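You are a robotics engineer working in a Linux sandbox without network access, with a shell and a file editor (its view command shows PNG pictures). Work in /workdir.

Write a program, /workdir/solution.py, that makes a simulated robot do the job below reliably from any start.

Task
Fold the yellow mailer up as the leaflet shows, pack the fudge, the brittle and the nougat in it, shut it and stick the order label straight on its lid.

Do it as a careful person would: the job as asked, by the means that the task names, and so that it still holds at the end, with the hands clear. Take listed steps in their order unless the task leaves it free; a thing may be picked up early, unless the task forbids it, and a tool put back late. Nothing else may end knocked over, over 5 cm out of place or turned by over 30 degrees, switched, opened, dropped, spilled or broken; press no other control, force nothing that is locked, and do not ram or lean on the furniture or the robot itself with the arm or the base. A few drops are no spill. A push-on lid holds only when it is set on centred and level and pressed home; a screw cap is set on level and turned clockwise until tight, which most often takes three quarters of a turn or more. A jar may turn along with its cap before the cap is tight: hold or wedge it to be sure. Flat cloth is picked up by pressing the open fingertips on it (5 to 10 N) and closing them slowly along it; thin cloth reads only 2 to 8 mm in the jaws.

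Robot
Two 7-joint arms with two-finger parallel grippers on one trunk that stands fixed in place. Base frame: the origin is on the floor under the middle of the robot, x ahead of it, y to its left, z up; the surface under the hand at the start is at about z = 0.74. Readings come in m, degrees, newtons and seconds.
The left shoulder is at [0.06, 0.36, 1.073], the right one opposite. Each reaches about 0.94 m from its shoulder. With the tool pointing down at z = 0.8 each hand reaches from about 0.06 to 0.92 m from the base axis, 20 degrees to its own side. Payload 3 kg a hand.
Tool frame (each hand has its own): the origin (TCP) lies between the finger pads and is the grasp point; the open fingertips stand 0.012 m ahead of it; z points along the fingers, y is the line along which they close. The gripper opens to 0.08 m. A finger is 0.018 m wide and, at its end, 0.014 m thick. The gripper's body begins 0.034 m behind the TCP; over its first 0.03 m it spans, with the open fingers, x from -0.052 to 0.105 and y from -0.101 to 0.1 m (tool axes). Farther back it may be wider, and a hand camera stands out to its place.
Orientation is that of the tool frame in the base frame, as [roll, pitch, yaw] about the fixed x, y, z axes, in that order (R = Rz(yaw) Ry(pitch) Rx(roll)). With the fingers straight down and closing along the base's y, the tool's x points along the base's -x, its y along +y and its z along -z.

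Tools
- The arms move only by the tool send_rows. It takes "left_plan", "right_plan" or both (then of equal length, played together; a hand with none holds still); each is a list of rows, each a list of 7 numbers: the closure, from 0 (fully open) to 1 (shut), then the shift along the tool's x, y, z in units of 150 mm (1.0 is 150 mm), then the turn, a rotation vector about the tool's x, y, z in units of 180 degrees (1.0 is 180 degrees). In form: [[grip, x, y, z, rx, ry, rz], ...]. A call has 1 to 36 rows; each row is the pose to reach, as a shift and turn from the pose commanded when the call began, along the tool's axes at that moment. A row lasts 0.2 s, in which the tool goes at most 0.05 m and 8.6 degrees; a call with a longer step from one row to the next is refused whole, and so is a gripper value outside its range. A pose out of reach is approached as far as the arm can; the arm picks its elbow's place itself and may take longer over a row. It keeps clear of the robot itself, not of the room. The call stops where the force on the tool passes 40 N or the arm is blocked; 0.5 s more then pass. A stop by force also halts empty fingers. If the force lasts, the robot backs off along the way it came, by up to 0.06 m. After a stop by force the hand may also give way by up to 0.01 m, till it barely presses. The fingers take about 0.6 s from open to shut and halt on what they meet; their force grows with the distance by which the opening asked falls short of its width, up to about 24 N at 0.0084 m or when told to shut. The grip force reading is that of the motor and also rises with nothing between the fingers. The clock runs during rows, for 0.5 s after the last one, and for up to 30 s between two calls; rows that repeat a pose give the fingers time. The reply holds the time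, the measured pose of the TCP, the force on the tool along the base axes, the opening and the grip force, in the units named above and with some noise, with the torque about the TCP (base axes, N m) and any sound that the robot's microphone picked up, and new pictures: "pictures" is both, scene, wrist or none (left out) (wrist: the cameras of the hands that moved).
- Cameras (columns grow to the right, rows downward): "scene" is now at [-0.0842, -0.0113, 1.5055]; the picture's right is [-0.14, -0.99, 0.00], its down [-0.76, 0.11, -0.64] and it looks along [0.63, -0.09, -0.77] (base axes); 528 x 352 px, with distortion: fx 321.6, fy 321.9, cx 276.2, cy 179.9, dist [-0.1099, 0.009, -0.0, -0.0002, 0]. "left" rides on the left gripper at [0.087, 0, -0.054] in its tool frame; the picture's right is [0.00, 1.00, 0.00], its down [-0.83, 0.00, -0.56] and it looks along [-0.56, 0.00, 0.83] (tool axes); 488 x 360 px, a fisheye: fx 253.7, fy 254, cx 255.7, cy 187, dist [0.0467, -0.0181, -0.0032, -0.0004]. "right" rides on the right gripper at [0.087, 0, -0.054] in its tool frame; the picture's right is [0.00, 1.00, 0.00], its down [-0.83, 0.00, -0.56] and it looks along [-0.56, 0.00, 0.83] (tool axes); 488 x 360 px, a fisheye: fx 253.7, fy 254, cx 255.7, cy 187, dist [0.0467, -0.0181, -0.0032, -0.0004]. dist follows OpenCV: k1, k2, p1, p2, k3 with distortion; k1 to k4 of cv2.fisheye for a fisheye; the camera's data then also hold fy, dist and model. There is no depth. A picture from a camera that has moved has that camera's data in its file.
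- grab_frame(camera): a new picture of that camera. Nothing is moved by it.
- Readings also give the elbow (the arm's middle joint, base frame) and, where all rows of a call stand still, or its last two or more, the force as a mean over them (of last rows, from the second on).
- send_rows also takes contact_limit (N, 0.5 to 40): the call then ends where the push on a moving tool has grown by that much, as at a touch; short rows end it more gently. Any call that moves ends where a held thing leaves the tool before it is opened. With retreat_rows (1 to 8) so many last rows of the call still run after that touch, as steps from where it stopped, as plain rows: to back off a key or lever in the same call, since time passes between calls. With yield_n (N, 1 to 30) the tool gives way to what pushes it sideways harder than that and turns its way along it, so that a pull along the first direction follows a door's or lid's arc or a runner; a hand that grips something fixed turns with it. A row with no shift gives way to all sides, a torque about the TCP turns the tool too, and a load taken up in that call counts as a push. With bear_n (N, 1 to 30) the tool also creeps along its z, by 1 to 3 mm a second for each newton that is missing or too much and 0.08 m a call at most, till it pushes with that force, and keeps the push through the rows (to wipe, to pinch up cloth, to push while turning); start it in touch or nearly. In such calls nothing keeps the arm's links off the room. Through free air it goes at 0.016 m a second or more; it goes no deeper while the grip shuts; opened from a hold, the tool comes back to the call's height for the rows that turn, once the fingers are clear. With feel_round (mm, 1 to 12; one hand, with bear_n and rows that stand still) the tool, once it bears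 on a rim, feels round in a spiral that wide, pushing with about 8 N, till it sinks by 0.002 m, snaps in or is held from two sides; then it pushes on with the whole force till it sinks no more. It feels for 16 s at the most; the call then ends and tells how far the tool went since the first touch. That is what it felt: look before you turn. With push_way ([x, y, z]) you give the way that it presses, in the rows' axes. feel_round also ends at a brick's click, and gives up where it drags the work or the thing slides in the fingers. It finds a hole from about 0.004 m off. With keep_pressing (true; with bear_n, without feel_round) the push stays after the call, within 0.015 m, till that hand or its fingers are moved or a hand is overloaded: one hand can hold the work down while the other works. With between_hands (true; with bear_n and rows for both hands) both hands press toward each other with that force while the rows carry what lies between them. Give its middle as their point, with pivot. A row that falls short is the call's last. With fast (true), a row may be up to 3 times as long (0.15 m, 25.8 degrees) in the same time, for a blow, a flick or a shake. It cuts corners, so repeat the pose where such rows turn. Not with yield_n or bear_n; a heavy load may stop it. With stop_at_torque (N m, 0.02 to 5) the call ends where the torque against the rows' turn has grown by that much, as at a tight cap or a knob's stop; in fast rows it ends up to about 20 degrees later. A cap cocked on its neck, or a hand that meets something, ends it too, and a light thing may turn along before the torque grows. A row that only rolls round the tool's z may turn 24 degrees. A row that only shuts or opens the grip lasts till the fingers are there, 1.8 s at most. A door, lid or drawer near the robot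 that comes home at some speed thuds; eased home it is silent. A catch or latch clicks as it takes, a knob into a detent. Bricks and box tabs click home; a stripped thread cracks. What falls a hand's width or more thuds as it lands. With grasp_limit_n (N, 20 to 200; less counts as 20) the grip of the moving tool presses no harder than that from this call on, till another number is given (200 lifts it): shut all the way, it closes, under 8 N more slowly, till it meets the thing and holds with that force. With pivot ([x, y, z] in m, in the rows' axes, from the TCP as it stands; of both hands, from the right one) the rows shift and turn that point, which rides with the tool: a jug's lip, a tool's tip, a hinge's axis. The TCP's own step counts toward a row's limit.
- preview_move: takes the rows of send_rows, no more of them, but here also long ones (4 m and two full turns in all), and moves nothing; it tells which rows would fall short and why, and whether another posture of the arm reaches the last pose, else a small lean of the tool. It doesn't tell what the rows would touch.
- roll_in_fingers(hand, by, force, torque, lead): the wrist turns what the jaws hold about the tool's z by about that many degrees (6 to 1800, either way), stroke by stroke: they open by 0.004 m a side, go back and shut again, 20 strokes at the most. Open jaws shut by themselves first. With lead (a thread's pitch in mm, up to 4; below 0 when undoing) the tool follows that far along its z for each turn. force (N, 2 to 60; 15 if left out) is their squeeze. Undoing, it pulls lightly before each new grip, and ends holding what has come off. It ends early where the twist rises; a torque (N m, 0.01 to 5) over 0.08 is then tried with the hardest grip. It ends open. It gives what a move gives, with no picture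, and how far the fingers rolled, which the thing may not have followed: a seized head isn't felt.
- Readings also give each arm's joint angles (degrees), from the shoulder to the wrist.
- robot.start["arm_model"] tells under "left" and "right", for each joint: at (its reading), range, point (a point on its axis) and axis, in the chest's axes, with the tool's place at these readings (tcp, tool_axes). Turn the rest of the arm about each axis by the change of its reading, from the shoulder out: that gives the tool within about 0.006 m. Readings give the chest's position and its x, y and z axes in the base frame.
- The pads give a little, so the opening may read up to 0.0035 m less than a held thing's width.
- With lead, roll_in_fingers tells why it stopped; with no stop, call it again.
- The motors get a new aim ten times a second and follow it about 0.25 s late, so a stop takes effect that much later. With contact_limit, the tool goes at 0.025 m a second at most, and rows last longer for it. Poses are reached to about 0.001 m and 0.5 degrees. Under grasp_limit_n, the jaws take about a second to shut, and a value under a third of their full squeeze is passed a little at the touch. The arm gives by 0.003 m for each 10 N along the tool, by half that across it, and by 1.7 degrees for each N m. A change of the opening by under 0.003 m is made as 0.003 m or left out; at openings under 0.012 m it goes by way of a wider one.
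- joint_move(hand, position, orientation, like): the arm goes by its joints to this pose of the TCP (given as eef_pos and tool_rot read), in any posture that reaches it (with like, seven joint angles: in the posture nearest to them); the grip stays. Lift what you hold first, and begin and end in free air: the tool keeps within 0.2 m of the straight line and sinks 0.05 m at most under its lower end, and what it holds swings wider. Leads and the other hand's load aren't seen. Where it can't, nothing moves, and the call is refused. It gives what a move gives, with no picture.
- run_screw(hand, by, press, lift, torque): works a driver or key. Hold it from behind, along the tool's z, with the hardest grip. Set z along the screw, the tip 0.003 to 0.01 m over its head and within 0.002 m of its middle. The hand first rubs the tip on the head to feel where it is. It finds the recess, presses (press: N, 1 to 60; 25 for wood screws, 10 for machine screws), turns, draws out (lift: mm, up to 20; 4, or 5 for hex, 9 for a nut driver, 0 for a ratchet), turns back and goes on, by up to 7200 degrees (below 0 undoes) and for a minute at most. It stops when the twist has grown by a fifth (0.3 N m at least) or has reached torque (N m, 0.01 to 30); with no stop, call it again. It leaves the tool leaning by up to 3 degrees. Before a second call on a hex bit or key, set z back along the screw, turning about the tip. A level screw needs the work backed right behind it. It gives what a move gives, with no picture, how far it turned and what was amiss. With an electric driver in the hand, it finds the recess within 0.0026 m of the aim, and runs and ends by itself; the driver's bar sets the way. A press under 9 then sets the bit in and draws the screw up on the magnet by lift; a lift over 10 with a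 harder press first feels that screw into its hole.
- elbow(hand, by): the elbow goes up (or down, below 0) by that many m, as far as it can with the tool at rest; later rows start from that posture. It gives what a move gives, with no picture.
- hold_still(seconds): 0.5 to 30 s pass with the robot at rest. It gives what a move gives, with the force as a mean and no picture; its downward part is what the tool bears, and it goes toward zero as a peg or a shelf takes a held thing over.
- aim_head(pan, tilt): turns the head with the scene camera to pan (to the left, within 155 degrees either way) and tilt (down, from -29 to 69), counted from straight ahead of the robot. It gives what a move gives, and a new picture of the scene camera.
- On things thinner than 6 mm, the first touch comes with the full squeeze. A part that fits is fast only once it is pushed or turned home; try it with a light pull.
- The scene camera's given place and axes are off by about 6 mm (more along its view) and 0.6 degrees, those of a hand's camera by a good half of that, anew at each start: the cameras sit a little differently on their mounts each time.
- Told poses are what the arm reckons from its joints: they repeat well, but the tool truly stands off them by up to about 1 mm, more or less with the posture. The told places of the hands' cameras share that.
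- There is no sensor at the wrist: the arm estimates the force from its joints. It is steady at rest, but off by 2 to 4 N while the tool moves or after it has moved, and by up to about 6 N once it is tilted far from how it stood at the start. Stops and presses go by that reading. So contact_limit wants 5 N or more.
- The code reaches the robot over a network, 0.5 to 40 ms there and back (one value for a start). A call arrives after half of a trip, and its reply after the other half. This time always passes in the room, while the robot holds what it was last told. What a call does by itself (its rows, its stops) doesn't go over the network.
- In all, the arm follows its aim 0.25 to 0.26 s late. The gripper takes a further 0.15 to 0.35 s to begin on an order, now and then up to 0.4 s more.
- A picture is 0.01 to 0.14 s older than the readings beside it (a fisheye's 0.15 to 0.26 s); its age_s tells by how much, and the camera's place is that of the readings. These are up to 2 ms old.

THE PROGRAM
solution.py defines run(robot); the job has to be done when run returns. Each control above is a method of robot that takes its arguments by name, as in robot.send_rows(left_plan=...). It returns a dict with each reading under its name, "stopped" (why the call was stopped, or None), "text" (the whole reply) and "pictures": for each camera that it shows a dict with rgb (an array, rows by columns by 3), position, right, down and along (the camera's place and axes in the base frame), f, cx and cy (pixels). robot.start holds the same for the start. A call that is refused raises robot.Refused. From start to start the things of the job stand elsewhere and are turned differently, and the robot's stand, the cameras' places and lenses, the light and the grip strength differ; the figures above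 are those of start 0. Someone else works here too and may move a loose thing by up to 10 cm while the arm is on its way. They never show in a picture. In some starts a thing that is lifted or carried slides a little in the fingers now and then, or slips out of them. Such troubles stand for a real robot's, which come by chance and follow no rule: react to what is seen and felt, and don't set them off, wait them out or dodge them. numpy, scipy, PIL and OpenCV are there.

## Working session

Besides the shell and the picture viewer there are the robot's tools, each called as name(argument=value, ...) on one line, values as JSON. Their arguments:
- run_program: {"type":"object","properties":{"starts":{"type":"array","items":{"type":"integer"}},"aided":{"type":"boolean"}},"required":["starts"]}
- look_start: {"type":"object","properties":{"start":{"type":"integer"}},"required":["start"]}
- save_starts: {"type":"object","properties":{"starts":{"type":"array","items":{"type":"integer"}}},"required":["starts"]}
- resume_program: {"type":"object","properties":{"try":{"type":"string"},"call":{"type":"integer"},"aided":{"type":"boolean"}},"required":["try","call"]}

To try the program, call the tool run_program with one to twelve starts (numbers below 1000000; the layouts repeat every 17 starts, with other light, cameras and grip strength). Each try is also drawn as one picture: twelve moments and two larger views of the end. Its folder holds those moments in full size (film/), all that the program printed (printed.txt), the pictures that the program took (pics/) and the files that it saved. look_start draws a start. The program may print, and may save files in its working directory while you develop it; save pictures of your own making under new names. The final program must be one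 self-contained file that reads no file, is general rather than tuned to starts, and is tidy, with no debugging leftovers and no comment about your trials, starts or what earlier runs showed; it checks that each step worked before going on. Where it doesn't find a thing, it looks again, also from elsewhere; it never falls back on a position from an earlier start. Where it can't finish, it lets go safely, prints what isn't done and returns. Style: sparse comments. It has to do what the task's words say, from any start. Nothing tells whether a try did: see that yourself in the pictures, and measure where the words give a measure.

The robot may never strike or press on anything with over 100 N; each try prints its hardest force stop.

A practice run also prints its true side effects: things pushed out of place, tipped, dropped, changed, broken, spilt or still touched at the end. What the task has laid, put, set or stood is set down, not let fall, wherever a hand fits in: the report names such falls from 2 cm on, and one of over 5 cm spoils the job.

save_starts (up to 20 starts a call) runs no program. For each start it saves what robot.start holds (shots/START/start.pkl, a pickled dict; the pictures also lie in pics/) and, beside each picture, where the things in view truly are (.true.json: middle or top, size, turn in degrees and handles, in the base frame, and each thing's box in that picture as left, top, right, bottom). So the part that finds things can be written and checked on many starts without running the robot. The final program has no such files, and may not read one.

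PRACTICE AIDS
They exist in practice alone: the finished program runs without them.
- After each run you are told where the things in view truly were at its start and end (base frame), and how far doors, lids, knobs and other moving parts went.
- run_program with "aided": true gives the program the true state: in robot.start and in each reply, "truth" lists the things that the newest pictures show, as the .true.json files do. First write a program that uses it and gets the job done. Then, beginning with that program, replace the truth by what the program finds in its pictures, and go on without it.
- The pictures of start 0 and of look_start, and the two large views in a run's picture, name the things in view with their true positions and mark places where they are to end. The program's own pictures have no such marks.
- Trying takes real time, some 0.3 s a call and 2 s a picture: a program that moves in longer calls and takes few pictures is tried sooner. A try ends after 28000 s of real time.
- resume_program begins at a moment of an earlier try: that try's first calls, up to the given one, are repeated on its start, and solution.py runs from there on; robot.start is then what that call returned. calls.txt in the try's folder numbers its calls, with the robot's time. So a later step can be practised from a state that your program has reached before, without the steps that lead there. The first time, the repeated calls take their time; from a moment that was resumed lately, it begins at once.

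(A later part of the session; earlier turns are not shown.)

```bash
cd /workdir; cat src/f_job.py
```

```text
HIGH = TABLE + 265
ASIDE = {hand: Pose((400, -480 * SIDE[hand], 1030), 180, gap=80) for hand in HANDS}


def span(name, low, high):
    return [{name: t} for t in arc(low, high, 7)]


def distances(places, points):
    return KDTree(points[:, :2]).query(places[:, :2])[0]


def apart(A, B):
    return np.linalg.norm(A.o - B.o) + 2.5 * abs(wrap(A.yaw - B.yaw))


def elbows_for(hand, frame):
    """Close to the shoulder, an arm needs its elbow out."""
    return np.interp(np.linalg.norm((frame.o - SHOULDER[hand])[:2]), (440, 520), (40, 0))


class Cell:
    """The arms and cameras, and what they have found out about the table."""

    def __init__(self, robot):
        self.robot, self.arms = robot, Arms(robot)
        self.mounts = {camera: np.zeros(7) for camera in ('scene', *HANDS)}
        self.box = self.table = self.label = self.holder = None
        self.sweets = {}

    def views(self, *cameras):
        self.arms.wait(0.5)
        return [View(self.robot.grab_frame(camera=camera)['pictures'][camera], self.mounts[camera]) for camera in cameras]

    def station(self, hand):
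        x, y, _ = self.box.frame.o if self.box else (500, 0, 0)
        return Pose((np.clip(x, 430, 590), y - 230 * SIDE[hand], HIGH), -90 * SIDE[hand], gap=80)

    def travel(self, targets, elbows=None, direct=False):
        """Takes hands up and apart, turns them where they have room, and brings them down on their targets."""
        a, ways = self.arms, {}

        def above(hand, pose, other):
            spread = max(0, 260 - SIDE[hand] * (other.p[1] - pose.p[1])) / len(targets)
            return [pose.but((0, 0, np.clip(HIGH - pose.p[2], 0, 40))),
                    Pose((pose.p[0], pose.p[1] - SIDE[hand] * spread, max(pose.p[2], HIGH)), pose.az, gap=pose.gap)]

        def leg(first, **options):
            moving = {hand: way[first:first + 2] for hand, way in ways.items() if any(
                np.linalg.norm(q.p - a.aim[hand].p) + abs(wrap(q.az - a.aim[hand].az)) > 0.1 for q in way[first:first + 2])}
            if moving:
                a.play(moving, **options)
        for hand, target in targets.items():
            now, other = a.aim[hand], OTHER[hand]
            if now.p[2] < HIGH - 5 and np.linalg.norm(now.p - target.p) < 40 and np.trace(now.R.T @ target.R) > 2.9:
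                ways[hand] = [now] * 5 + [target]
                continue
            near, over = above(hand, target, targets.get(other, a.aim[other]))
            turn_at = over if direct or abs(wrap(target.az - now.az)) < 30 else over.but(p=self.station(hand).p)
            ways[hand] = [*above(hand, now, a.aim[other]), turn_at, over, near, target]
        leg(0)
        leg(2, step=90, swing=20, fast=True)
        for hand in targets:
            if elbows is not None and a.aim[hand].p[2] > HIGH - 5:
                a.repose(hand, elbows)
        leg(4)
        for hand in targets if elbows is not None else ():
            a.correct(hand)

    def withdraw(self):
        """Lets go of whatever the fingers hold and draws both hands back, the one that holds the mailer last."""
        a = self.arms
        order = sorted(HANDS, key=lambda hand: (hand == self.holder, -a.aim[hand].p[2]))
        for hand in order:
            for _ in range(3):
                with suppress(Blocked):
                    pose = a.aim[hand]
                    if pose.p[2] < HIGH - 10:
                        u, v, _ = self.box.frame.local(pose.p)
                        off = self.box.frame.R @ (70 * np.sign(u) * (abs(u) > 112), 70 * np.sign(v) * (abs(v) > 72), 0)
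                        pose = pose.but((0, 0, 3), gap=np.clip(a.gap(hand) + 10, 22, 80))
                        at_feeder = self.label and np.linalg.norm((pose.p - self.label.o)[:2]) < 90
                        off = off + (0, 0, 8) if off.any() and pose.p[2] > TABLE + 24 and not at_feeder else -50 * pose.R[:, 2]
                        a.go(hand, *[pose] * 4, pose.but(off), pose.but(off + (0, 0, 75)), step=12)
                    break
        self.holder = None
        for hand in order:
            with suppress(Blocked):
                self.travel({hand: self.station(hand).but(az=a.aim[hand].az)})
            a.repose(hand, 25, self.station(hand))

    def recover(self, trouble):
        print(f'Trying again at {self.arms.reply["time_s"]:.0f} s:', re.split(r';| \(the', str(trouble))[0]); log('BLOCKED', trouble)
        self.withdraw()

    def let_go(self):
        if self.holder:
            hand, self.holder = self.holder, None
            release(self.arms, self.box.frame, hand)

    def persist(self, action, *arguments, tries=3):
        """Plays the action anew, from free hands, when it is cut short."""
        for _ in range(tries - 1):
            try:
                return action(*arguments)
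            except Blocked as trouble:
                self.recover(trouble)
        return action(*arguments)

    def watch(self, *guesses):
        def action():
            self.travel({hand: self.station(hand) for hand in HANDS if hand != self.holder})
            self.look(*guesses)
        self.persist(action)

    def look(self, *guesses, cameras=('scene', *HANDS)):
        """Finds the mailer anew. Each guess lists the states that some of its creases may be in."""
        views = self.views(*(camera for camera in cameras if camera != self.holder))
        box, share = track(views, self.box, guesses)
        box, share = seen(self, views, guesses, box, share)
        if share < 0.5:
            raise Blocked('the mailer is not in sight')
        self.box = box

    def perform(self, gesture, *arguments, elbows=38, follow=40):
        """Brings the hands to where a gesture begins, makes sure that the mailer is still there, and plays it."""
        for _ in range(4):
            B, rehearsal = self.box.frame, Rehearsal({self.holder: self.arms.aim[self.holder]} if self.holder else {})
            gesture(rehearsal, B, *arguments)
            firsts = {hand: next(step[hand] for step in rehearsal.steps if hand in step) for hand in rehearsal.aim if hand != self.holder}
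            idle = {hand: self.station(hand) for hand in HANDS if hand != self.holder and hand not in firsts}
            self.travel({hand: pose for hand, pose in idle.items() if self.arms.aim[hand].p[2] < HIGH - 5})
            self.travel(firsts, elbows)
            if not self.holder:
                self.look(cameras=('scene', *firsts))
            if apart(B, self.box.frame) > follow:
                raise Blocked('the mailer has been moved')
            if apart(B, self.box.frame) < 10:
                rep(self.arms, '== ' + gesture.__name__ + str(arguments))
                return gesture(self.arms, self.box.frame, *arguments)
        raise Blocked('the mailer does not lie still')

    def survey(self):
        """Finds the flat mailer, calibrates the cameras on it and maps the table."""
        for pan in (None, 0, 20, -20):
            self.travel(ASIDE, direct=True)
            if pan is not None:
                self.robot.aim_head(pan=pan, tilt=52)
            scene, = views = self.views('scene')
            self.box = find_blank(scene)
            if not self.box:
                continue
            x, y, _ = self.box.frame.world((0, 48, 0))
            for dx, dy, z, az, lean in ((-100, 150, 980, 170, 0), (0, 140, 1010, 0, -25), (0, 150, 960, 90, 0)):
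                self.arms.play({hand: [Pose((np.clip(x, 480, 560) + dx, y - dy * SIDE[hand], z), -az * SIDE[hand], (lean, 0))]
                                for hand in HANDS}, step=90, swing=20, fast=True)
                views += self.views(*HANDS)
            self.box, share = calibrate(views, self.box)
            self.table = Table(scene, self.box)
            self.label = find_label(scene, self.table.open)
            surveyed(self, views, share)
            if share > 0.85 and self.label:
                self.table.add_feeder(self.label)
                self.note_sweets([scene])
                return
        raise Failed('the mailer and the label feeder were not both found')

    def outside(self, points):
        u, v, _ = np.moveaxis(self.box.frame.local(points), -1, 0)
        return self.table.open(points) & ((abs(u) > 100) | (abs(v) > 62))

    def note_sweets(self, views, names=SWEETS):
        for name in names:
            for view in views:
                found = find_sweet(view, name, self.outside)
                if found:
                    self.sweets[name] = found
                    break

    def locate(self, name):
        """Finds a sweet with the head camera, else with the left hand's from round the mailer."""
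        for x, y in ((None, None), (400, 480), (480, 330), (680, 330), (480, 0), (650, 0)):
            if x:
                self.travel({'left': Pose((x, y, HIGH + 25), 180, gap=80), 'right': ASIDE['right']})
            self.sweets.pop(name, None)
            self.note_sweets(self.views('scene', 'left'), [name])
            if name in self.sweets:
                return
        raise Failed(f'the {name} is not to be found')

    def grips(self, name):
        """The ways to take a sweet, best first: cost, the hand's bearing and the width between the jaws."""
        F, ways = self.sweets[name], []
        card = np.vstack([face[0] for face in self.box.faces()])
        card = card[card[:, 2] > TABLE + 8]
        others = [G for other, G in self.sweets.items() if other != name]
        for turned in (0, 90, 180, 270):
            az, width = F.yaw + turned, SWEETS[name][2] if turned % 180 else 40
            pose = sweet_grip(F, az, 7, min(width + 26, 80))
            cost = Sweep(lambda a, _: a.go('left', pose.but(-F.o * (1, 1, 0)))).cost(self.table, F.o[None], 0, wanted=12, rim=0)[0]
            points = hand_points(pose)
            if len(card):
                cost += excess(-np.linalg.norm(points[:, None] - card, axis=2).min(), -30, 6)
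            for G in others:
                cost += excess(-np.max(abs(G.local(points[-4:])[:, :2]) - (37, 20), 1).min(), -4, 2)
            ways.append((cost + 6 * (width > 40) + abs(wrist_turn('left', F.o, az)) / 300, az, width))
        return sorted(ways)

    def take(self, name):
        """Looks at the sweet from right above it and picks it up. Returns the hand's bearing and the width held."""
        a = self.arms
        self.locate(name)
        for _ in range(5):
            F, (_, az, width) = self.sweets[name], self.grips(name)[0]
            hover = sweet_grip(F, az, 100, 80)
            if np.linalg.norm(a.aim['left'].p - hover.p) < 60 and abs(wrap(a.aim['left'].az - az)) < 45:
                a.go('left', hover)
            else:
                self.travel({'left': hover}, 12)
            view, = self.views('left')
            found = find_sweet(view, name, self.outside, ROOM.sub(*F.o[:2]), 130)
            sighted(self, name, view, found)
            if not found:
                self.locate(name)
                continue
            self.sweets[name] = found
            if np.linalg.norm(found.o - F.o) < 12 and abs(wrap(found.yaw - F.yaw, 180)) < 20:
                az += wrap(found.yaw - az, 90)
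                pick(a, found, 'left', az, width)
                return az, width
        raise Blocked(f'the {name} does not lie still')

    def set_aside(self, name, taken, az, width):
        """Sets the held sweet down where it is clear of the points taken and easy to pick up again."""
        here, places = self.sweets[name], spots(ROOM, np.arange(300, 760, 15), np.arange(100, 760, 15)).reshape(-1, 3)
        others = np.array([G.o for other, G in self.sweets.items() if other != name] + [(0, 0, 0)])
        reach = np.linalg.norm((places - SHOULDER['left'])[:, :2], axis=1)
        cost = (excess(-distances(places, taken), -130, 20) + excess(-distances(places, others), -110, 8) +
                excess(-self.table.room('edge', places), -55, 6) + excess(-self.table.room('leaflet', places), -140, 12) +
                excess(reach, 650, 20) + excess(-reach, -350, 20) + excess(-places[:, 1], -430, 120) +
                np.linalg.norm(places - here.o, axis=1) / 300)
        there = Frame(places[cost.argmin()], here.yaw)
        set_down(self.arms, there, 'left', az, width)
        self.sweets[name] = there

    def clear(self, taken):
        """Moves the sweets that lie near any of these points."""
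        self.note_sweets(self.views('scene'), list(self.sweets))
        for name in sorted(self.sweets, key=lambda name: -self.sweets[name].o[1]):
            outline = self.sweets[name].world([(u, v, 0) for u in (-37, 0, 37) for v in (-20, 20)])
            if distances(outline, taken).min() < 28:
                self.let_go()
                self.set_aside(name, taken, *self.take(name))

    def move_mailer(self, key, frames):
        self.let_go()
        if key:
            hand, side = key
            self.travel({OTHER[hand]: ASIDE[OTHER[hand]]})
            self.perform(pinch_front, hand, side, 8, 0, elbows=15)
            self.arms.go(hand, *[clamp(F, side) for F in frames[1:]], step=20, swing=6); rep(self.arms, 'dragged')
            self.box = self.box.but(frames[-1])
            release(self.arms, self.box.frame, hand)
            return self.watch()
        while frames:
            last = max([0] + [i for i, F in enumerate(frames) if apart(F, frames[0]) < 125 and abs(wrap(F.yaw - frames[0].yaw)) < 31])
            costs = {skew: Sweep(lambda a, _: shove(a, frames[0], frames[last], skew)).cost(self.table, ROOM.o[None], 0, wanted=20)[0] +
                     abs(skew) / 20 for skew in (-24, -12, 0, 12, 24)}
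            self.perform(shove, frames[last], min(costs, key=costs.get), elbows=25)
            self.box, frames = self.box.but(frames[last]), frames[last + 1:]
            self.watch()

    def bring(self, goals):
        """Moves the mailer to where one of the goals has room, clears the sweets from there and returns the goal's key."""
        def costs(frame):
            return {key: goal.cost_at(self.table, frame) for key, goal in goals.items()}
        enough = 1.5
        for _ in range(3):
            if min(costs(self.box.frame).values()) < enough:
                break
            holds = {None: Sweep(lambda a, B: None, self.box.folds)} if self.box.folds['front'] < 60 else {
                (hand, side): Sweep(lambda a, B: a.go(hand, clamp(B, side)), self.box.folds) for hand in HANDS for side in (1, -1)}
            hold, frames = plan_drag(self.table, self.box, goals.values(), holds)
            ends = costs(frames[-1])
            enough = min(ends.values()) + 2
            planned(self, hold, frames, ends, min(costs(self.box.frame).values()))
            if min(costs(self.box.frame).values()) > enough:
                self.clear(np.vstack([holds[hold].low_points(F) for F in frames] + [goals[min(ends, key=ends.get)].low_points(frames[-1])]))
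                self.move_mailer(hold, frames)
        key = min(goals, key=costs(self.box.frame).get)
        self.clear(goals[key].low_points(self.box.frame))
        return key

    def hold(self, gesture, *arguments, hand, elbows=38):
        if self.holder != hand:
            self.let_go()
            self.perform(gesture, *arguments, elbows=elbows)
            self.holder = hand
```

```bash
cd /workdir; cat src/g_steps.py
```

```text
LABEL_PLACE = 24, 0
STRIP = ('outer', 'top', 'inner')


def ears(wall, t):
    return {(wall + ' ear', side): t for side in (1, -1)}


def strip(side, *angles):
    return dict(zip([(name, side) for name in STRIP], angles))


def edge_angle(folds):
    """How steeply the flap's edge stands over the back wall's crease."""
    angles = np.cumsum([folds[name] for name in ('back', 'lid', 'flap')])
    return heading([(59.5, 114.3, 52.8) @ f(angles) for f in (cos, sin)])


def lid_lean(folds):
    return folds['back'] + folds['lid'] - 90


def wall_gestures(hand):
    def play(a, B):
        crack_front(a, B, OTHER[hand])
        raise_front(a, B, OTHER[hand])
        crack_back(a, B, hand)
        raise_back(a, B, hand)
        fold_back(a, B, hand)
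    return Sweep(play, {'front': 0}, 90 + 90 * SIDE[hand], 16, (510, 700, 120))


def side_gestures(side, folds):
    def play(a, B):
        pinch_front(a, B, HAND[-side], -side)
        for gesture in (back_ear, front_ear, lean_lid):
            gesture(a, B, side)
        (first_side if side > 0 else second_side)(a, B, side, {**folds, **strip(side, 0, 0, 0)})
    return Sweep(play, folds, -90, 4, (535, 570, 35))


def lid_gestures(folds):
    def play(a, B):
        for side in (1, -1):
            pinch_side(a, B, -side)
            turn_wing(a, B, side)
            squeeze_wing(a, B, side)
        bend_flap(a, B, 1)
        shut_lid(a, B, 1)
        lay_label(a, B.sub(*LABEL_PLACE))
    return Sweep(play, folds, -90, 4, (535, 570, 35))


class Job(Cell):
    def until(self, done, attempt, *guesses, tries=5):
        """Repeats the attempt until the mailer is seen to be as it should."""
        for n in range(tries):
            if done(self.box.folds):
                return
            try:
                attempt(self.box.folds, n)
            except Blocked as trouble:
                self.recover(trouble)
            self.watch(*guesses)
        if not done(self.box.folds):
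            raise Failed('the card does not stay folded')

    def place_for_walls(self):
        return self.bring({hand: wall_gestures(hand) for hand in HANDS})

    def fold_front_wall(self):
        def attempt(folds, n):
            hand = OTHER[self.place_for_walls()]
            if folds['front'] < 10:
                self.perform(crack_front, hand, elbows=42)
                raise_front(self.arms, self.box.frame, hand)
            else:
                self.perform(raise_front, hand, folds['front'], elbows=42)
        self.until(lambda folds: folds['front'] > 75, attempt,
                   [{'front': t, **ears('front', -26 * (t > 80))} for t in arc(0, 98, 7)], tries=8)

    def fold_back_wall(self):
        tops = iter((153, 157))

        def attempt(folds, n):
            hand, edge = self.place_for_walls(), edge_angle(folds)
            if edge > 18:
                self.perform(fold_back, hand, edge - 6, next(tops, 160), elbows=12)
            elif edge > 4:
                self.perform(raise_back, hand, edge, elbows=18)
            else:
                self.perform(crack_back, hand, elbows=18)
                raise_back(self.arms, self.box.frame, hand)
        self.until(lambda folds: folds['back'] > 76, attempt,
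                   [{'back': t, 'lid': 6 * (t > 10), **ears('back', -20 * (t > 78))} for t in arc(0, 98, 3.5)], tries=11)

    def place(self, goal):
        self.persist(lambda: (self.watch(), self.bring({None: goal})))

    def fold_side_walls(self):
        for side in (1, -1):
            self.place(side_gestures(side, self.box.folds))
            self.fold_side(side)
        self.let_go()
        self.place(lid_gestures(self.box.folds))

    def fold_side(self, side):
        def hold():
            self.hold(pinch_front, HAND[-side], -side, hand=HAND[-side], elbows=52)

        def lean_back(limit):
            def attempt(folds, n):
                hold()
                self.perform(lean_lid, side, lid_lean(folds), 27 + 6 * n)
            self.until(lambda folds: lid_lean(folds) < limit, attempt, span('lid', -21, 14))

        def turn_in(name, gesture, elbows, *guesses):
            def attempt(folds, n):
                hold()
                self.perform(gesture, side, elbows=elbows)
            self.until(lambda folds: folds[name, side] > 50, attempt, [{(name, side): t} for t in (-28, -14, 80)], *guesses)
        if side < 0:
            lean_back(2)
        clicks = self.arms.clicks
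        for _ in range(3):
            if self.box.folds['outer', side] < 75:
                turn_in('back ear', back_ear, 52, span('back', 70, 91))
                turn_in('front ear', front_ear, 36)
            if self.box.folds['outer', side] < 30:
                lean_back(3)
            try:
                hold()
                self.perform(first_side if side > 0 else second_side, side, self.box.folds)
                self.holder = self.holder if side < 0 else None
            except Blocked as trouble:
                self.recover(trouble)
            if self.arms.clicks > clicks:
                upright = ('front', 'back', ('front ear', side), ('back ear', side))
                self.box = self.box.but(folds={**strip(side, 90, 90, 90), **dict.fromkeys(upright, 90)})
                return self.watch(span('lid', -21, 14))
            self.arms.wait(20)
            self.watch([strip(side, t, k, k) for t in arc(0, 90, 10) for k in (0, 25, 50, 65, 85)], span('back', 70, 91))
        raise Failed('a side wall does not latch')

    def pack(self, name, u, count):
        for _ in range(5):
            try:
                self.travel({'right': self.station('right')})
                self.look()
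                az, width = self.take(name)
                if width > 40:
                    self.set_aside(name, self.box.frame.o[None], az, width)
                    continue
                put_in(self.arms, self.box.frame, 'left', u)
            except Blocked as trouble:
                self.recover(trouble)
                self.watch()
                self.persist(self.travel, {'left': self.box.frame.pose((0, -45, 170), -90, gap=80)})
            packed(self, name)
            if count_packed(*self.views('left'), self.box.frame) > count - 0.5:
                del self.sweets[name]
                return
        raise Failed(f'the {name} keeps slipping away')

    def pack_sweets(self):
        for n, (name, u) in enumerate(zip(SWEETS, (43, -43, 0))):
            self.pack(name, u, n + 1)

    def shut(self):
        for side in (-1, 1):
            def wing(folds, n):
                self.hold(pinch_side, -side, hand=HAND[-side])
                if folds['wing', side] < 45:
                    self.perform(turn_wing, side, lid_lean(folds), max(folds['wing', side], 0))
                self.perform(squeeze_wing, side)
            self.until(lambda folds: folds['wing', side] > 74, wing, [{('wing', side): t} for t in (0, 28, 56, 91)], span('lid', -21, 14))

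        def flap(folds, n):
            self.hold(pinch_side, -1, hand='left')
            self.perform(bend_flap, 1, lid_lean(folds), folds['flap'])

        def lid(folds, n):
            if folds['lid'] > 68:
                self.perform(press_lid, 1, folds['lid'] - 4)
            else:
                self.hold(pinch_side, -1, hand='left')
                self.perform(shut_lid, 1, lid_lean(folds))
                self.holder = None
        self.until(lambda folds: folds['flap'] > 45, flap, [{'lid': t, 'flap': k} for t in arc(-28, 7, 7) for k in arc(0, 84, 12)])
        self.until(lambda folds: folds['lid'] > 78, lid, [{'lid': t, 'flap': 88 if t > 70 else 60} for t in arc(-21, 91, 7)])
        self.box = self.box.but(folds=dict.fromkeys(self.box.folds, 90))

    def sight_label(self, frame, h):
        """The label's frame as the right hand's camera sees it from over this place, or None."""
        for _ in range(2):
            self.travel({'right': frame.pose((0, 40, h + 60), -90, gap=80)}, elbows_for('right', frame))
            view, = self.views('right')
            found, share = fit_label(view, frame, h)
            labelled(self, view, found, share)
            if share > 0.6:
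                return found
            frame = found

    def fetch_label(self):
        """Peels the label off its feeder. Tells whether it was there."""
        self.travel(ASIDE)
        self.look()
        scene, = self.views('scene')
        F = self.sight_label(find_label(scene, self.table.open) or self.label, FEEDER)
        if F:
            self.label = F
            self.perform(lambda a, _: peel(a, F, 'right'), elbows=elbows_for('right', F))
        return bool(F)

    def stick_label(self):
        laid = False
        for _ in range(6):
            try:
                if laid:
                    self.watch()
                    F = self.sight_label(self.box.frame.sub(*LABEL_PLACE), 60)
                    if F:
                        self.perform(lambda a, _: smooth_label(a, F, 'right'), elbows=0)
                        if abs(wrap(F.yaw - self.box.frame.yaw, 180)) > 5:
                            raise Failed('the label is on the lid, but askew')
                        return
                if self.fetch_label():
                    laid = True
                    self.look()
                    self.perform(lambda a, B: lay_label(a, B.sub(*LABEL_PLACE)), elbows=-20, follow=250)
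            except Blocked as trouble:
                self.recover(trouble)
        raise Failed('the label was not seen on the lid')


def run(robot):
    job = Job(Spy(robot))
    steps = [('find the things', job.survey), ('fold the front wall', job.fold_front_wall),
             ('fold the back wall', job.fold_back_wall), ('fold the side walls', job.fold_side_walls),
             ('pack the sweets', job.pack_sweets), ('shut the mailer', job.shut), ('stick the label on', job.stick_label)]
    steps = staged(job, steps)
    try:
        while steps:
            steps[0][1]()
            steps.pop(0)
    except (Failed, Blocked, robot.Refused) as trouble:
        print(f'Not done ({trouble}):', ', '.join(name for name, _ in steps)); log(traceback.format_exc())
    with suppress(Blocked, robot.Refused):
        job.withdraw()
        job.travel(ASIDE)
```

```bash
cd /workdir; cat src/a_motion.py; cat src/d_lid.py
```

```text
"""Folds the mailer, packs the three sweets, shuts it and labels it. Lengths in mm, angles in degrees."""
import re
from contextlib import suppress

import cv2
import numpy as np
from scipy import ndimage
from scipy.spatial import KDTree
from scipy.spatial.transform import Rotation

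HANDS = ('left', 'right')
OTHER = {'left': 'right', 'right': 'left'}
HAND = {-1: 'left', 1: 'right'}
SIDE = {'left': -1, 'right': 1}
SHOULDER = {'left': np.array([60, 360, 1073]), 'right': np.array([60, -360, 1073])}
TABLE = 740
TIP = 12.2
FLIP = np.diag([1., -1., -1.])


class Failed(Exception):
    """The job can't go on."""


class Blocked(Exception):
    """A move was cut short."""


def sin(a):
    return np.sin(np.radians(a))


def cos(a):
    return np.cos(np.radians(a))


def wrap(a, span=360):
    return (a + span / 2) % span - span / 2


def heading(v):
    return np.degrees(np.arctan2(v[1], v[0]))


def turn(vector):
    return cv2.Rodrigues(np.radians(np.asarray(vector, float)))[0]


def spin(a):
    return turn((0, 0, a))


def tilt(lean):
    return turn((-lean[1], lean[0], 0))


def arc(a0, a1, by=8):
    return np.linspace(a0, a1, int(np.ceil(abs(a1 - a0) / by)) + 1)


class Pose:
    """A TCP place, the hand camera's bearing, the way the hand leans, and the jaws' opening."""

    def __init__(self, p, az, lean=(0, 0), gap=None):
        self.p, self.az, self.lean, self.gap = np.array(p, float), az, np.array(lean, float), gap

    @staticmethod
    def of(p, R, gap):
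        up = -R[:, 2]
        lean = up[:2] / max(np.hypot(*up[:2]), 1e-9) * np.degrees(np.arccos(min(1, up[2])))
        return Pose(p, heading(tilt(lean).T @ R[:, 0]), lean, gap)

    @property
    def R(self):
        return tilt(self.lean) @ spin(self.az) @ FLIP

    def but(self, shift=(0, 0, 0), **changes):
        return Pose(**{**vars(self), 'p': self.p + shift, **changes})


class Frame:
    """Level axes u, v, h with their origin on the table; with side = -1 the u axis is mirrored."""

    def __init__(self, origin, yaw, side=1):
        self.o, self.yaw, self.side = np.array(origin, float), wrap(yaw), side
        self.R = spin(yaw) * (side, 1, 1)

    def world(self, p):
        return self.o + np.asarray(p, float) @ self.R.T

    def local(self, p):
        return (np.asarray(p, float) - self.o) @ self.R

    def sub(self, u, v, yaw=0):
        return Frame(self.world((u, v, 0)), self.yaw + self.side * yaw, self.side)

    def half(self, side):
        return Frame(self.o, self.yaw, side)

    def pose(self, p, az, lean=(0, 0), gap=None, at=(0, 0)):
        """The pose that puts the point `at` of the fingertips' end plane on p."""
        tcp = np.array(p, float) - tilt(lean) @ (at[0], at[1], -TIP)
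        return Pose(self.world(tcp), self.yaw + (az if self.side > 0 else 180 - az), self.R[:2, :2] @ lean, gap)


ROOM = Frame((0, 0, TABLE), 0)


def wrist_turn(hand, p, az):
    """How far the last joint stands from the middle of its range."""
    out = p - SHOULDER[hand]
    return wrap(az - np.degrees(np.arctan2(out[..., 1], out[..., 0])) + 135 * SIDE[hand])


class Rehearsal:
    """Stands in for the arms and only notes the poses."""

    def __init__(self, aim=()):
        self.aim, self.steps, self.clicks = dict(aim), [], 0

    def play(self, ways, **options):
        for i in range(max(map(len, ways.values()))):
            self.aim.update({hand: way[min(i, len(way) - 1)] for hand, way in ways.items()})
            self.steps.append(dict(self.aim))

    def go(self, hand, *way, **options):
        return self.play({hand: way}, **options)

    def wait(self, seconds):
        pass

    def holds(self, hand, low, high, force=0):
        pass


class Arms(Rehearsal):
    def __init__(self, robot):
        super().__init__()
        self.robot, self.reply = robot, robot.start
        self.aim = {hand: self.measured(hand) for hand in HANDS}

    def note(self, reply):
        self.reply = reply
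        self.clicks += sum(line.count('click') for line in reply['text'].splitlines() if 'heard' in line)

    def gap(self, hand):
        return 1000 * self.reply[hand + '_finger_gap']

    def measured(self, hand):
        R = Rotation.from_euler('xyz', self.reply[hand + '_tool_rot'], degrees=True).as_matrix()
        return Pose.of(1000 * np.array(self.reply[hand + '_eef_pos']), R, self.gap(hand))

    def rows(self, hand, poses):
        p, R = self.aim[hand].p, self.aim[hand].R
        return [[float(np.clip(1 - q.gap / 80, 0, 1)), *map(float, (q.p - p) @ R / 150),
                 *map(float, Rotation.from_matrix(R.T @ q.R).as_rotvec() / np.pi)] for q in poses]

    def interpolate(self, ways, step, swing):
        last = {hand: self.aim[hand] for hand in ways}
        paths = {hand: [] for hand in ways}
        for i in range(max(map(len, ways.values()))):
            legs, n = {}, 1
            for hand, way in ways.items():
                a, b = last[hand], way[min(i, len(way) - 1)]
                b = b.but(gap=a.gap if b.gap is None else b.gap)
                swung = wrist_turn(hand, b.p, b.az) - wrist_turn(hand, a.p, a.az)
                b.az = a.az + swung + wrap(b.az - a.az - swung)
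                angle = abs(b.az - a.az) + np.linalg.norm(b.lean - a.lean)
                n = max(n, int(np.ceil(max(np.linalg.norm(b.p - a.p) / step, angle / swing) - 1e-6)))
                legs[hand], last[hand] = (a, b), b
            for hand, (a, b) in legs.items():
                paths[hand] += [Pose(a.p + t * (b.p - a.p), a.az + t * (b.az - a.az), a.lean + t * (b.lean - a.lean),
                                     a.gap + t * (b.gap - a.gap)) for t in np.arange(1, n + 1) / n]
        return paths

    def play(self, ways, step=45, swing=8.3, patience=0, **options):
        """Moves each hand through its poses, in step with the other, and goes on after so many stops by force."""
        while len(next(iter(ways.values()))):
            paths = self.interpolate(ways, step, swing)
            turned = np.max([[abs(q.az - path[0].az) for q in path] for path in paths.values()], 0)
            size = int(np.argmax(np.r_[turned[:36] > 130, True]))
            self.note(self.robot.send_rows(**{hand + '_plan': self.rows(hand, path[:size]) for hand, path in paths.items()}, **options))
            stopped, text = self.reply['stopped'] or '', self.reply['text']
            if re.search(r'row \d+', stopped):
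                size = min(size, int(re.search(r'row (\d+)', stopped)[1]))
            self.aim.update({hand: path[size - 1] for hand, path in paths.items()})
            off = max(np.linalg.norm(self.measured(hand).p - self.aim[hand].p) for hand in paths)
            if stopped or 'as far as the arm can' in text and off > 3:
                for hand in HANDS if stopped else paths:
                    self.aim[hand] = self.measured(hand).but(gap=self.aim[hand].gap)
                rep(self, 'STOP ' + stopped + ' off %.0f' % off)
                if stopped and 'left the tool' not in stopped:
                    patience, size = patience - 1, size - 1
                if patience < 0 or off > (25 if stopped else 15):
                    raise Blocked(stopped or 'out of reach')
            ways = {hand: path[size:] for hand, path in paths.items()}

    def repose(self, hand, out, pose=None):
        """Sets the shoulder so that the elbow swings out by about this angle as the hand goes down, clear of the other arm."""
        q, pose = self.reply[hand + '_joint angles'], pose or self.aim[hand]
        bearing = SIDE[hand] * heading(pose.p - SHOULDER[hand])
        lack = out - (bearing - q[0] + q[2]) / 2
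        if abs(lack) > 8 or abs(q[4]) > 45 or pose is not self.aim[hand]:
            out += np.clip(0.15 * lack, -7, 7)
            like = np.array([bearing - out, 0, out, 132, 0, 48, -45 - SIDE[hand] * wrist_turn(hand, pose.p, pose.az)])
            with suppress(self.robot.Refused):
                self.note(self.robot.joint_move(hand=hand, position=(pose.p / 1000).tolist(), like=like.tolist(),
                                                orientation=Rotation.from_matrix(pose.R).as_euler('xyz', degrees=True).tolist()))
                self.aim[hand] = pose.but(gap=self.aim[hand].gap)
                if self.reply['stopped']:
                    self.aim.update({each: self.measured(each).but(gap=self.aim[each].gap) for each in HANDS}); rep(self, 'STOP joint move ' + self.reply['stopped'])

    def correct(self, hand):
        """Makes up for a hand that hangs in free air somewhere else than it was sent."""
        goal, now = self.aim[hand], self.measured(hand)
        if np.linalg.norm(goal.p - now.p) > 2.2 or np.trace(goal.R.T @ now.R) < 1 + 2 * cos(1.5):
            self.aim[hand] = now.but(gap=goal.gap); log('corrected', hand, fmt(now.p - goal.p))
            self.go(hand, goal)

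    def wait(self, seconds):
        self.note(self.robot.hold_still(seconds=seconds))

    def holds(self, hand, low, high, force=0):
        if self.gap(hand) > high or self.reply[hand + '_grip_force'] < force:
            self.wait(1)
        if not low <= self.gap(hand) <= high or self.reply[hand + '_grip_force'] < force:
            raise Blocked('missed the grip')


def on_lid(lid, s, n=0):
    """(v, h) of the point s along the lid and n off its inner face; lid is 0 when upright and 90 when shut."""
    return np.array([58.9 - s * sin(lid) - n * cos(lid), 60.9 + s * cos(lid) - n * sin(lid)])


def on_flap(lid, flap, r, n=0):
    return on_lid(lid, 114.3 + r * cos(flap) - n * sin(flap), r * sin(flap) + n * cos(flap))


def side_grip(B, side, h=36, gap=0, back=0):
    return B.half(side).pose((95, -33 - back, h), -90, (0, -14), gap)


def pinch_side(a, B, side):
    a.go(HAND[side], side_grip(B, side, 100, 50, 20), side_grip(B, side, 36, 50))
    a.go(HAND[side], side_grip(B, side, 36, 22), *[side_grip(B, side)] * 3)
    a.holds(HAND[side], 6, 14)
    a.go(HAND[side], side_grip(B, side, 33), step=2)


def flap_grip(B, side, lid, flap, gap=0, r=30):
    return B.half(side).pose((50, *on_flap(lid, flap, r)), 0, (0, -lid - flap), gap)


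def pinch_flap(a, B, side, lid, flap):
    a.go(HAND[side], flap_grip(B, side, lid, flap, 76, 75), flap_grip(B, side, lid, flap, 76))
    a.go(HAND[side], flap_grip(B, side, lid, flap, 20), *[flap_grip(B, side, lid, flap)] * 3); rep(a, 'pinched')
    a.holds(HAND[side], 1.2, 5)


def lean_lid(a, B, side, lid=5, by=27):
    """Sets the lid back, so that its wing is out of the rising side strip's way."""
    pinch_flap(a, B, side, lid, 0)
    a.go(HAND[side], *[flap_grip(B, side, lid - (lid + by) * t, 8 * t) for t in np.linspace(0, 1, 8)]); rep(a, 'leaned')
    a.wait(2)
    a.go(HAND[side], *[flap_grip(B, side, -8, 0, gap) for gap in (0, 50, 50, 50)], flap_grip(B, side, -8, 0, 50, 75))


def bend_flap(a, B, side, lid=0, flap=0):
    pinch_flap(a, B, side, lid, flap)
    a.go(HAND[side], *[flap_grip(B, side, lid - (lid + 35) * t, flap + (112 - flap) * t) for t in np.linspace(0, 1, 14)]); rep(a, 'bent')
    a.wait(3)
    a.go(HAND[side], flap_grip(B, side, -28, 90), *[flap_grip(B, side, -18, 66, gap) for gap in (0, 44, 44, 44)],
         flap_grip(B, side, -18, 66, 44, 85))


def turn_wing(a, B, side, lid=0, start=0):
    S, hand = B.half(side), HAND[side]

    def at(t, gap=0, out=0):
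        r = 30 + out
        return S.pose((87 + r * cos(t), *on_lid(lid * (1 - t / 100), 78 + out, r * sin(t))), -t, (23 * cos(t), -23 * sin(t)), gap)
    a.go(hand, at(start, 70, 70), at(start, 70), at(start, 20), *[at(start)] * 3); rep(a, 'pinched')
    a.holds(hand, 1.2, 5)
    a.go(hand, *map(at, arc(start, 100, 6))); rep(a, 'turned')
    a.wait(3)
    a.go(hand, *map(at, arc(92, 58, 9)), *[at(58, 40)] * 3, at(58, 40, 45))


def squeeze_wing(a, B, side):
    S, hand = B.half(side), HAND[side]

    def at(u, n, gap):
        return S.pose((u, *on_lid(0, 58, n)), 0, (64, 0), gap, at=(0, -gap / 2))
    a.go(hand, at(170, 15, 56).but((0, 0, 50)), at(125, 15, 56)); rep(a, 'beside')
    a.go(hand, at(78, 17, 56), step=8)
    a.go(hand, *[at(78, np.interp(gap, (25, 56), (22, 17)), gap) for gap in (45, 35, 25, 25, 25)], at(59, 22, 25), step=8)
    a.go(hand, *[at(59, 15.6, 17)] * 4); rep(a, 'squeezed')
    a.wait(3)
    a.go(hand, *[at(59, 20, 44)] * 3, at(125, 20, 44), at(190, 20, 44).but((0, 0, 60)))


def press_lid(a, B, side, start=72):
    def at(lid):
        return B.half(side).pose((20, *on_lid(lid, 88, -1.4)), 0, (0, -5), 70, at=(0, 35))
    a.go(HAND[side], *map(at, arc(start, 88, 3))); rep(a, 'l88')
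    a.go(HAND[side], at(90).but((0, 0, -6)), step=1.5); rep(a, 'home')
    a.wait(3)
    a.go(HAND[side], at(90).but((0, 0, 8)), step=3)
    a.go(HAND[side], at(90).but((0, 0, 80)))


def shut_lid(a, B, side, start=-14):
    """Spans lid and flap like a tent, which steers the flap in behind the front wall."""
    S, hand = B.half(side), HAND[side]

    def tent(lid, s, front, back):
        return S.pose((20, *on_lid(lid, s, (front - back) / 2)), 0, (0, -lid), front + back)

    def span(lid, flap=112, s=88):
        back, front = on_lid(lid, s, -1.4), on_flap(lid, flap, 30, -1.4)
        return S.pose((20, *(back + front) / 2), 0, (0, -heading(back - front)), np.linalg.norm(back - front))

    def leave(lid, lean, gap):
        return S.pose((20, *on_lid(lid, 88, -1.4)), 0, (0, -lean), gap, at=(0, gap / 2))
    a.go(hand, tent(start, 175, 24, 40), tent(start, 145, 24, 40))
    a.go(hand, tent(start, 108, 24, 40), tent(-8, 106, 26, 25), tent(-5, 105, 27, 12), *[span(-2, 110, 104)] * 3,
         span(-1, 111, 96), span(0), step=6); rep(a, 'span')
    release(a, B, HAND[-side])
    a.go(HAND[-side], side_grip(B, -side, 150, 40, 60).but(S.R @ (-110, 0, 0)))
    a.go(hand, *map(span, arc(3, 70, 3))); rep(a, 'l70')
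    a.go(hand, leave(70, 20, 46), leave(71, 10, 56), *[leave(72, 5, 70)] * 2); rep(a, 'open')
    press_lid(a, B, side)


def label_grip(F, v, h, gap):
    """The lower finger's tip at the label's end. The hand comes from the side, but bends the label only lengthwise."""
    straight = F.pose((14, v, h), 180, (0, -38), gap, at=(0, -gap / 2))
    return Pose.of(straight.p, straight.R @ turn((0, 52, 0)), gap)


def peel(a, F, hand):
    before = label_grip(F, -54, 80, 32)
    a.go(hand, before.but((0, 0, 50), lean=0.3 * before.lean), before, label_grip(F, -54, 66, 32))
    a.go(hand, label_grip(F, -39, 66, 32), step=8); rep(a, 'at label')
    a.go(hand, *[label_grip(F, -28 - 0.34 * gap, 83.5 - 0.55 * gap, gap) for gap in (24, 16, 8, 0, 0, 0)], patience=3); rep(a, 'pinched')
    a.go(hand, label_grip(F, -24, 92, 0), label_grip(F, -4, 124, 0), step=4, patience=3)
    a.go(hand, label_grip(F, -4, 165, 0), step=6, patience=3); rep(a, 'peeled')
    a.holds(hand, 0.15, 2)


def lay_label(a, L):
    """Lays the label's free end on the lid, where the left hand presses it on while the right one gets free of the glue."""
    def finger(h):
        return L.pose((-4, 21, h), 122, (-30, 33), 0)
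    a.play({'right': [label_grip(L, 2, 165, 0)], 'left': [finger(150).but(L.R @ (-150, 30, 0))]})
    a.go('right', label_grip(L, 2, 126, 0)); rep(a, 'over')
    a.go('right', *[label_grip(L, v, h, 0) for v, h in ((2, 115), (-8.5, 103), (-15.5, 92), (-19.5, 82))], step=2.5, patience=2); rep(a, 'laid')
    a.go('left', finger(100).but(L.R @ (-50, 20, 0)), finger(80)); rep(a, 'above')
    a.go('left', *[finger(64)] * 4, step=2, patience=2); rep(a, 'pressed')
    a.go('right', *[label_grip(L, -19.5, 82, gap) for gap in (4, 8, 12, 16, 20, 20, 20)], patience=2); rep(a, 'open')
    a.go('right', label_grip(L, -55, 82, 20), step=2, patience=2); rep(a, 'drawn')
    a.go('right', label_grip(L, -70, 140, 20))
    a.go('left', finger(80), step=4)
    a.go('left', finger(150).but(L.R @ (-150, 30, 0)))


def smooth_label(a, L, hand):
    a.go(hand, L.pose((0, 26, 120), -90, gap=0))
    for u, v in ((0, 28), (14, 28), (-14, 28), (-14, 9), (14, 9), (14, -9), (-14, -9), (-14, -28), (14, -28)):
        a.go(hand, L.pose((u, v, 66), -90, gap=0), step=12)
        a.go(hand, *[L.pose((u, v, h), -90, gap=0) for h in (57, 57, 57, 66)], step=3, patience=2)
    a.go(hand, L.pose((0, 0, 120), -90, gap=0))


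SQUEEZE = 4.5


def sweet_grip(F, az, h, gap):
    return Pose(F.o + (0, 0, TIP + h), az, gap=gap)


def lower(a, hand, pose, slack):
    """Goes down to the pose, or until something bears the hand no more than `slack` above it."""
    try:
        a.go(hand, pose, step=5, contact_limit=9)
    except Blocked:
        if a.aim[hand].p[2] > pose.p[2] + slack:
            raise


def open_and_rise(a, hand, gap, shift=(0, 0, 0)):
    opened = a.aim[hand].but(shift, gap=gap)
    a.go(hand, *[opened] * 4, opened.but((0, 0, 85)))


def pick(a, F, hand, az, width):
    gap = min(width + 26, 80)
    a.go(hand, sweet_grip(F, az, 26, gap))
    lower(a, hand, sweet_grip(F, az, 7, gap), 3)
    a.go(hand, *[sweet_grip(F, az, 7, width - SQUEEZE)] * 4); rep(a, 'gripped')
    a.holds(hand, width - 6, width + 3, 3)
    a.go(hand, sweet_grip(F, az, 30, width - SQUEEZE), step=12)


def set_down(a, F, hand, az, width):
    a.go(hand, sweet_grip(F, az, 30, width - SQUEEZE), step=35)
    a.holds(hand, width - 6, width + 3, 3)
    lower(a, hand, sweet_grip(F, az, 7.5, width - SQUEEZE), 10); rep(a, 'down')
    open_and_rise(a, hand, min(width + 18, 80))


def put_in(a, B, hand, u):
    """Takes a sweet low to the mailer, over its wall and down: beside a wall, or with u = 0 between the other two."""
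    side, lean, gap = SIDE[hand], -6 * np.sign(u), 40 - SQUEEZE
    u0, v0, _ = B.local(a.aim[hand].p) if hand in a.aim else (0, 0, 0)
    out = side * max(side * u0, 255)
    if v0 > 60:
        a.go(hand, a.aim[hand].but(B.R @ (out - u0, 0, 0)), step=35)
    a.go(hand, B.pose((side * 240, -8, 30), -90, gap=gap), B.pose((side * 160, -8, 45), -90, gap=gap), step=35)
    a.holds(hand, 34, 43, 3)
    a.go(hand, *[B.pose((x, -4, h), -90, (lean, 0), gap) for x, h in ((side * 140, 80), (u, 80), (u, 40))], step=25)
    a.holds(hand, 34, 43, 3)
    lower(a, hand, B.pose((u, -4, 21.5 if u == 0 else 13), -90, (lean, 0), gap), 10); rep(a, 'in')
    open_and_rise(a, hand, 47, B.R @ (lean / 2, 0, 0))
```

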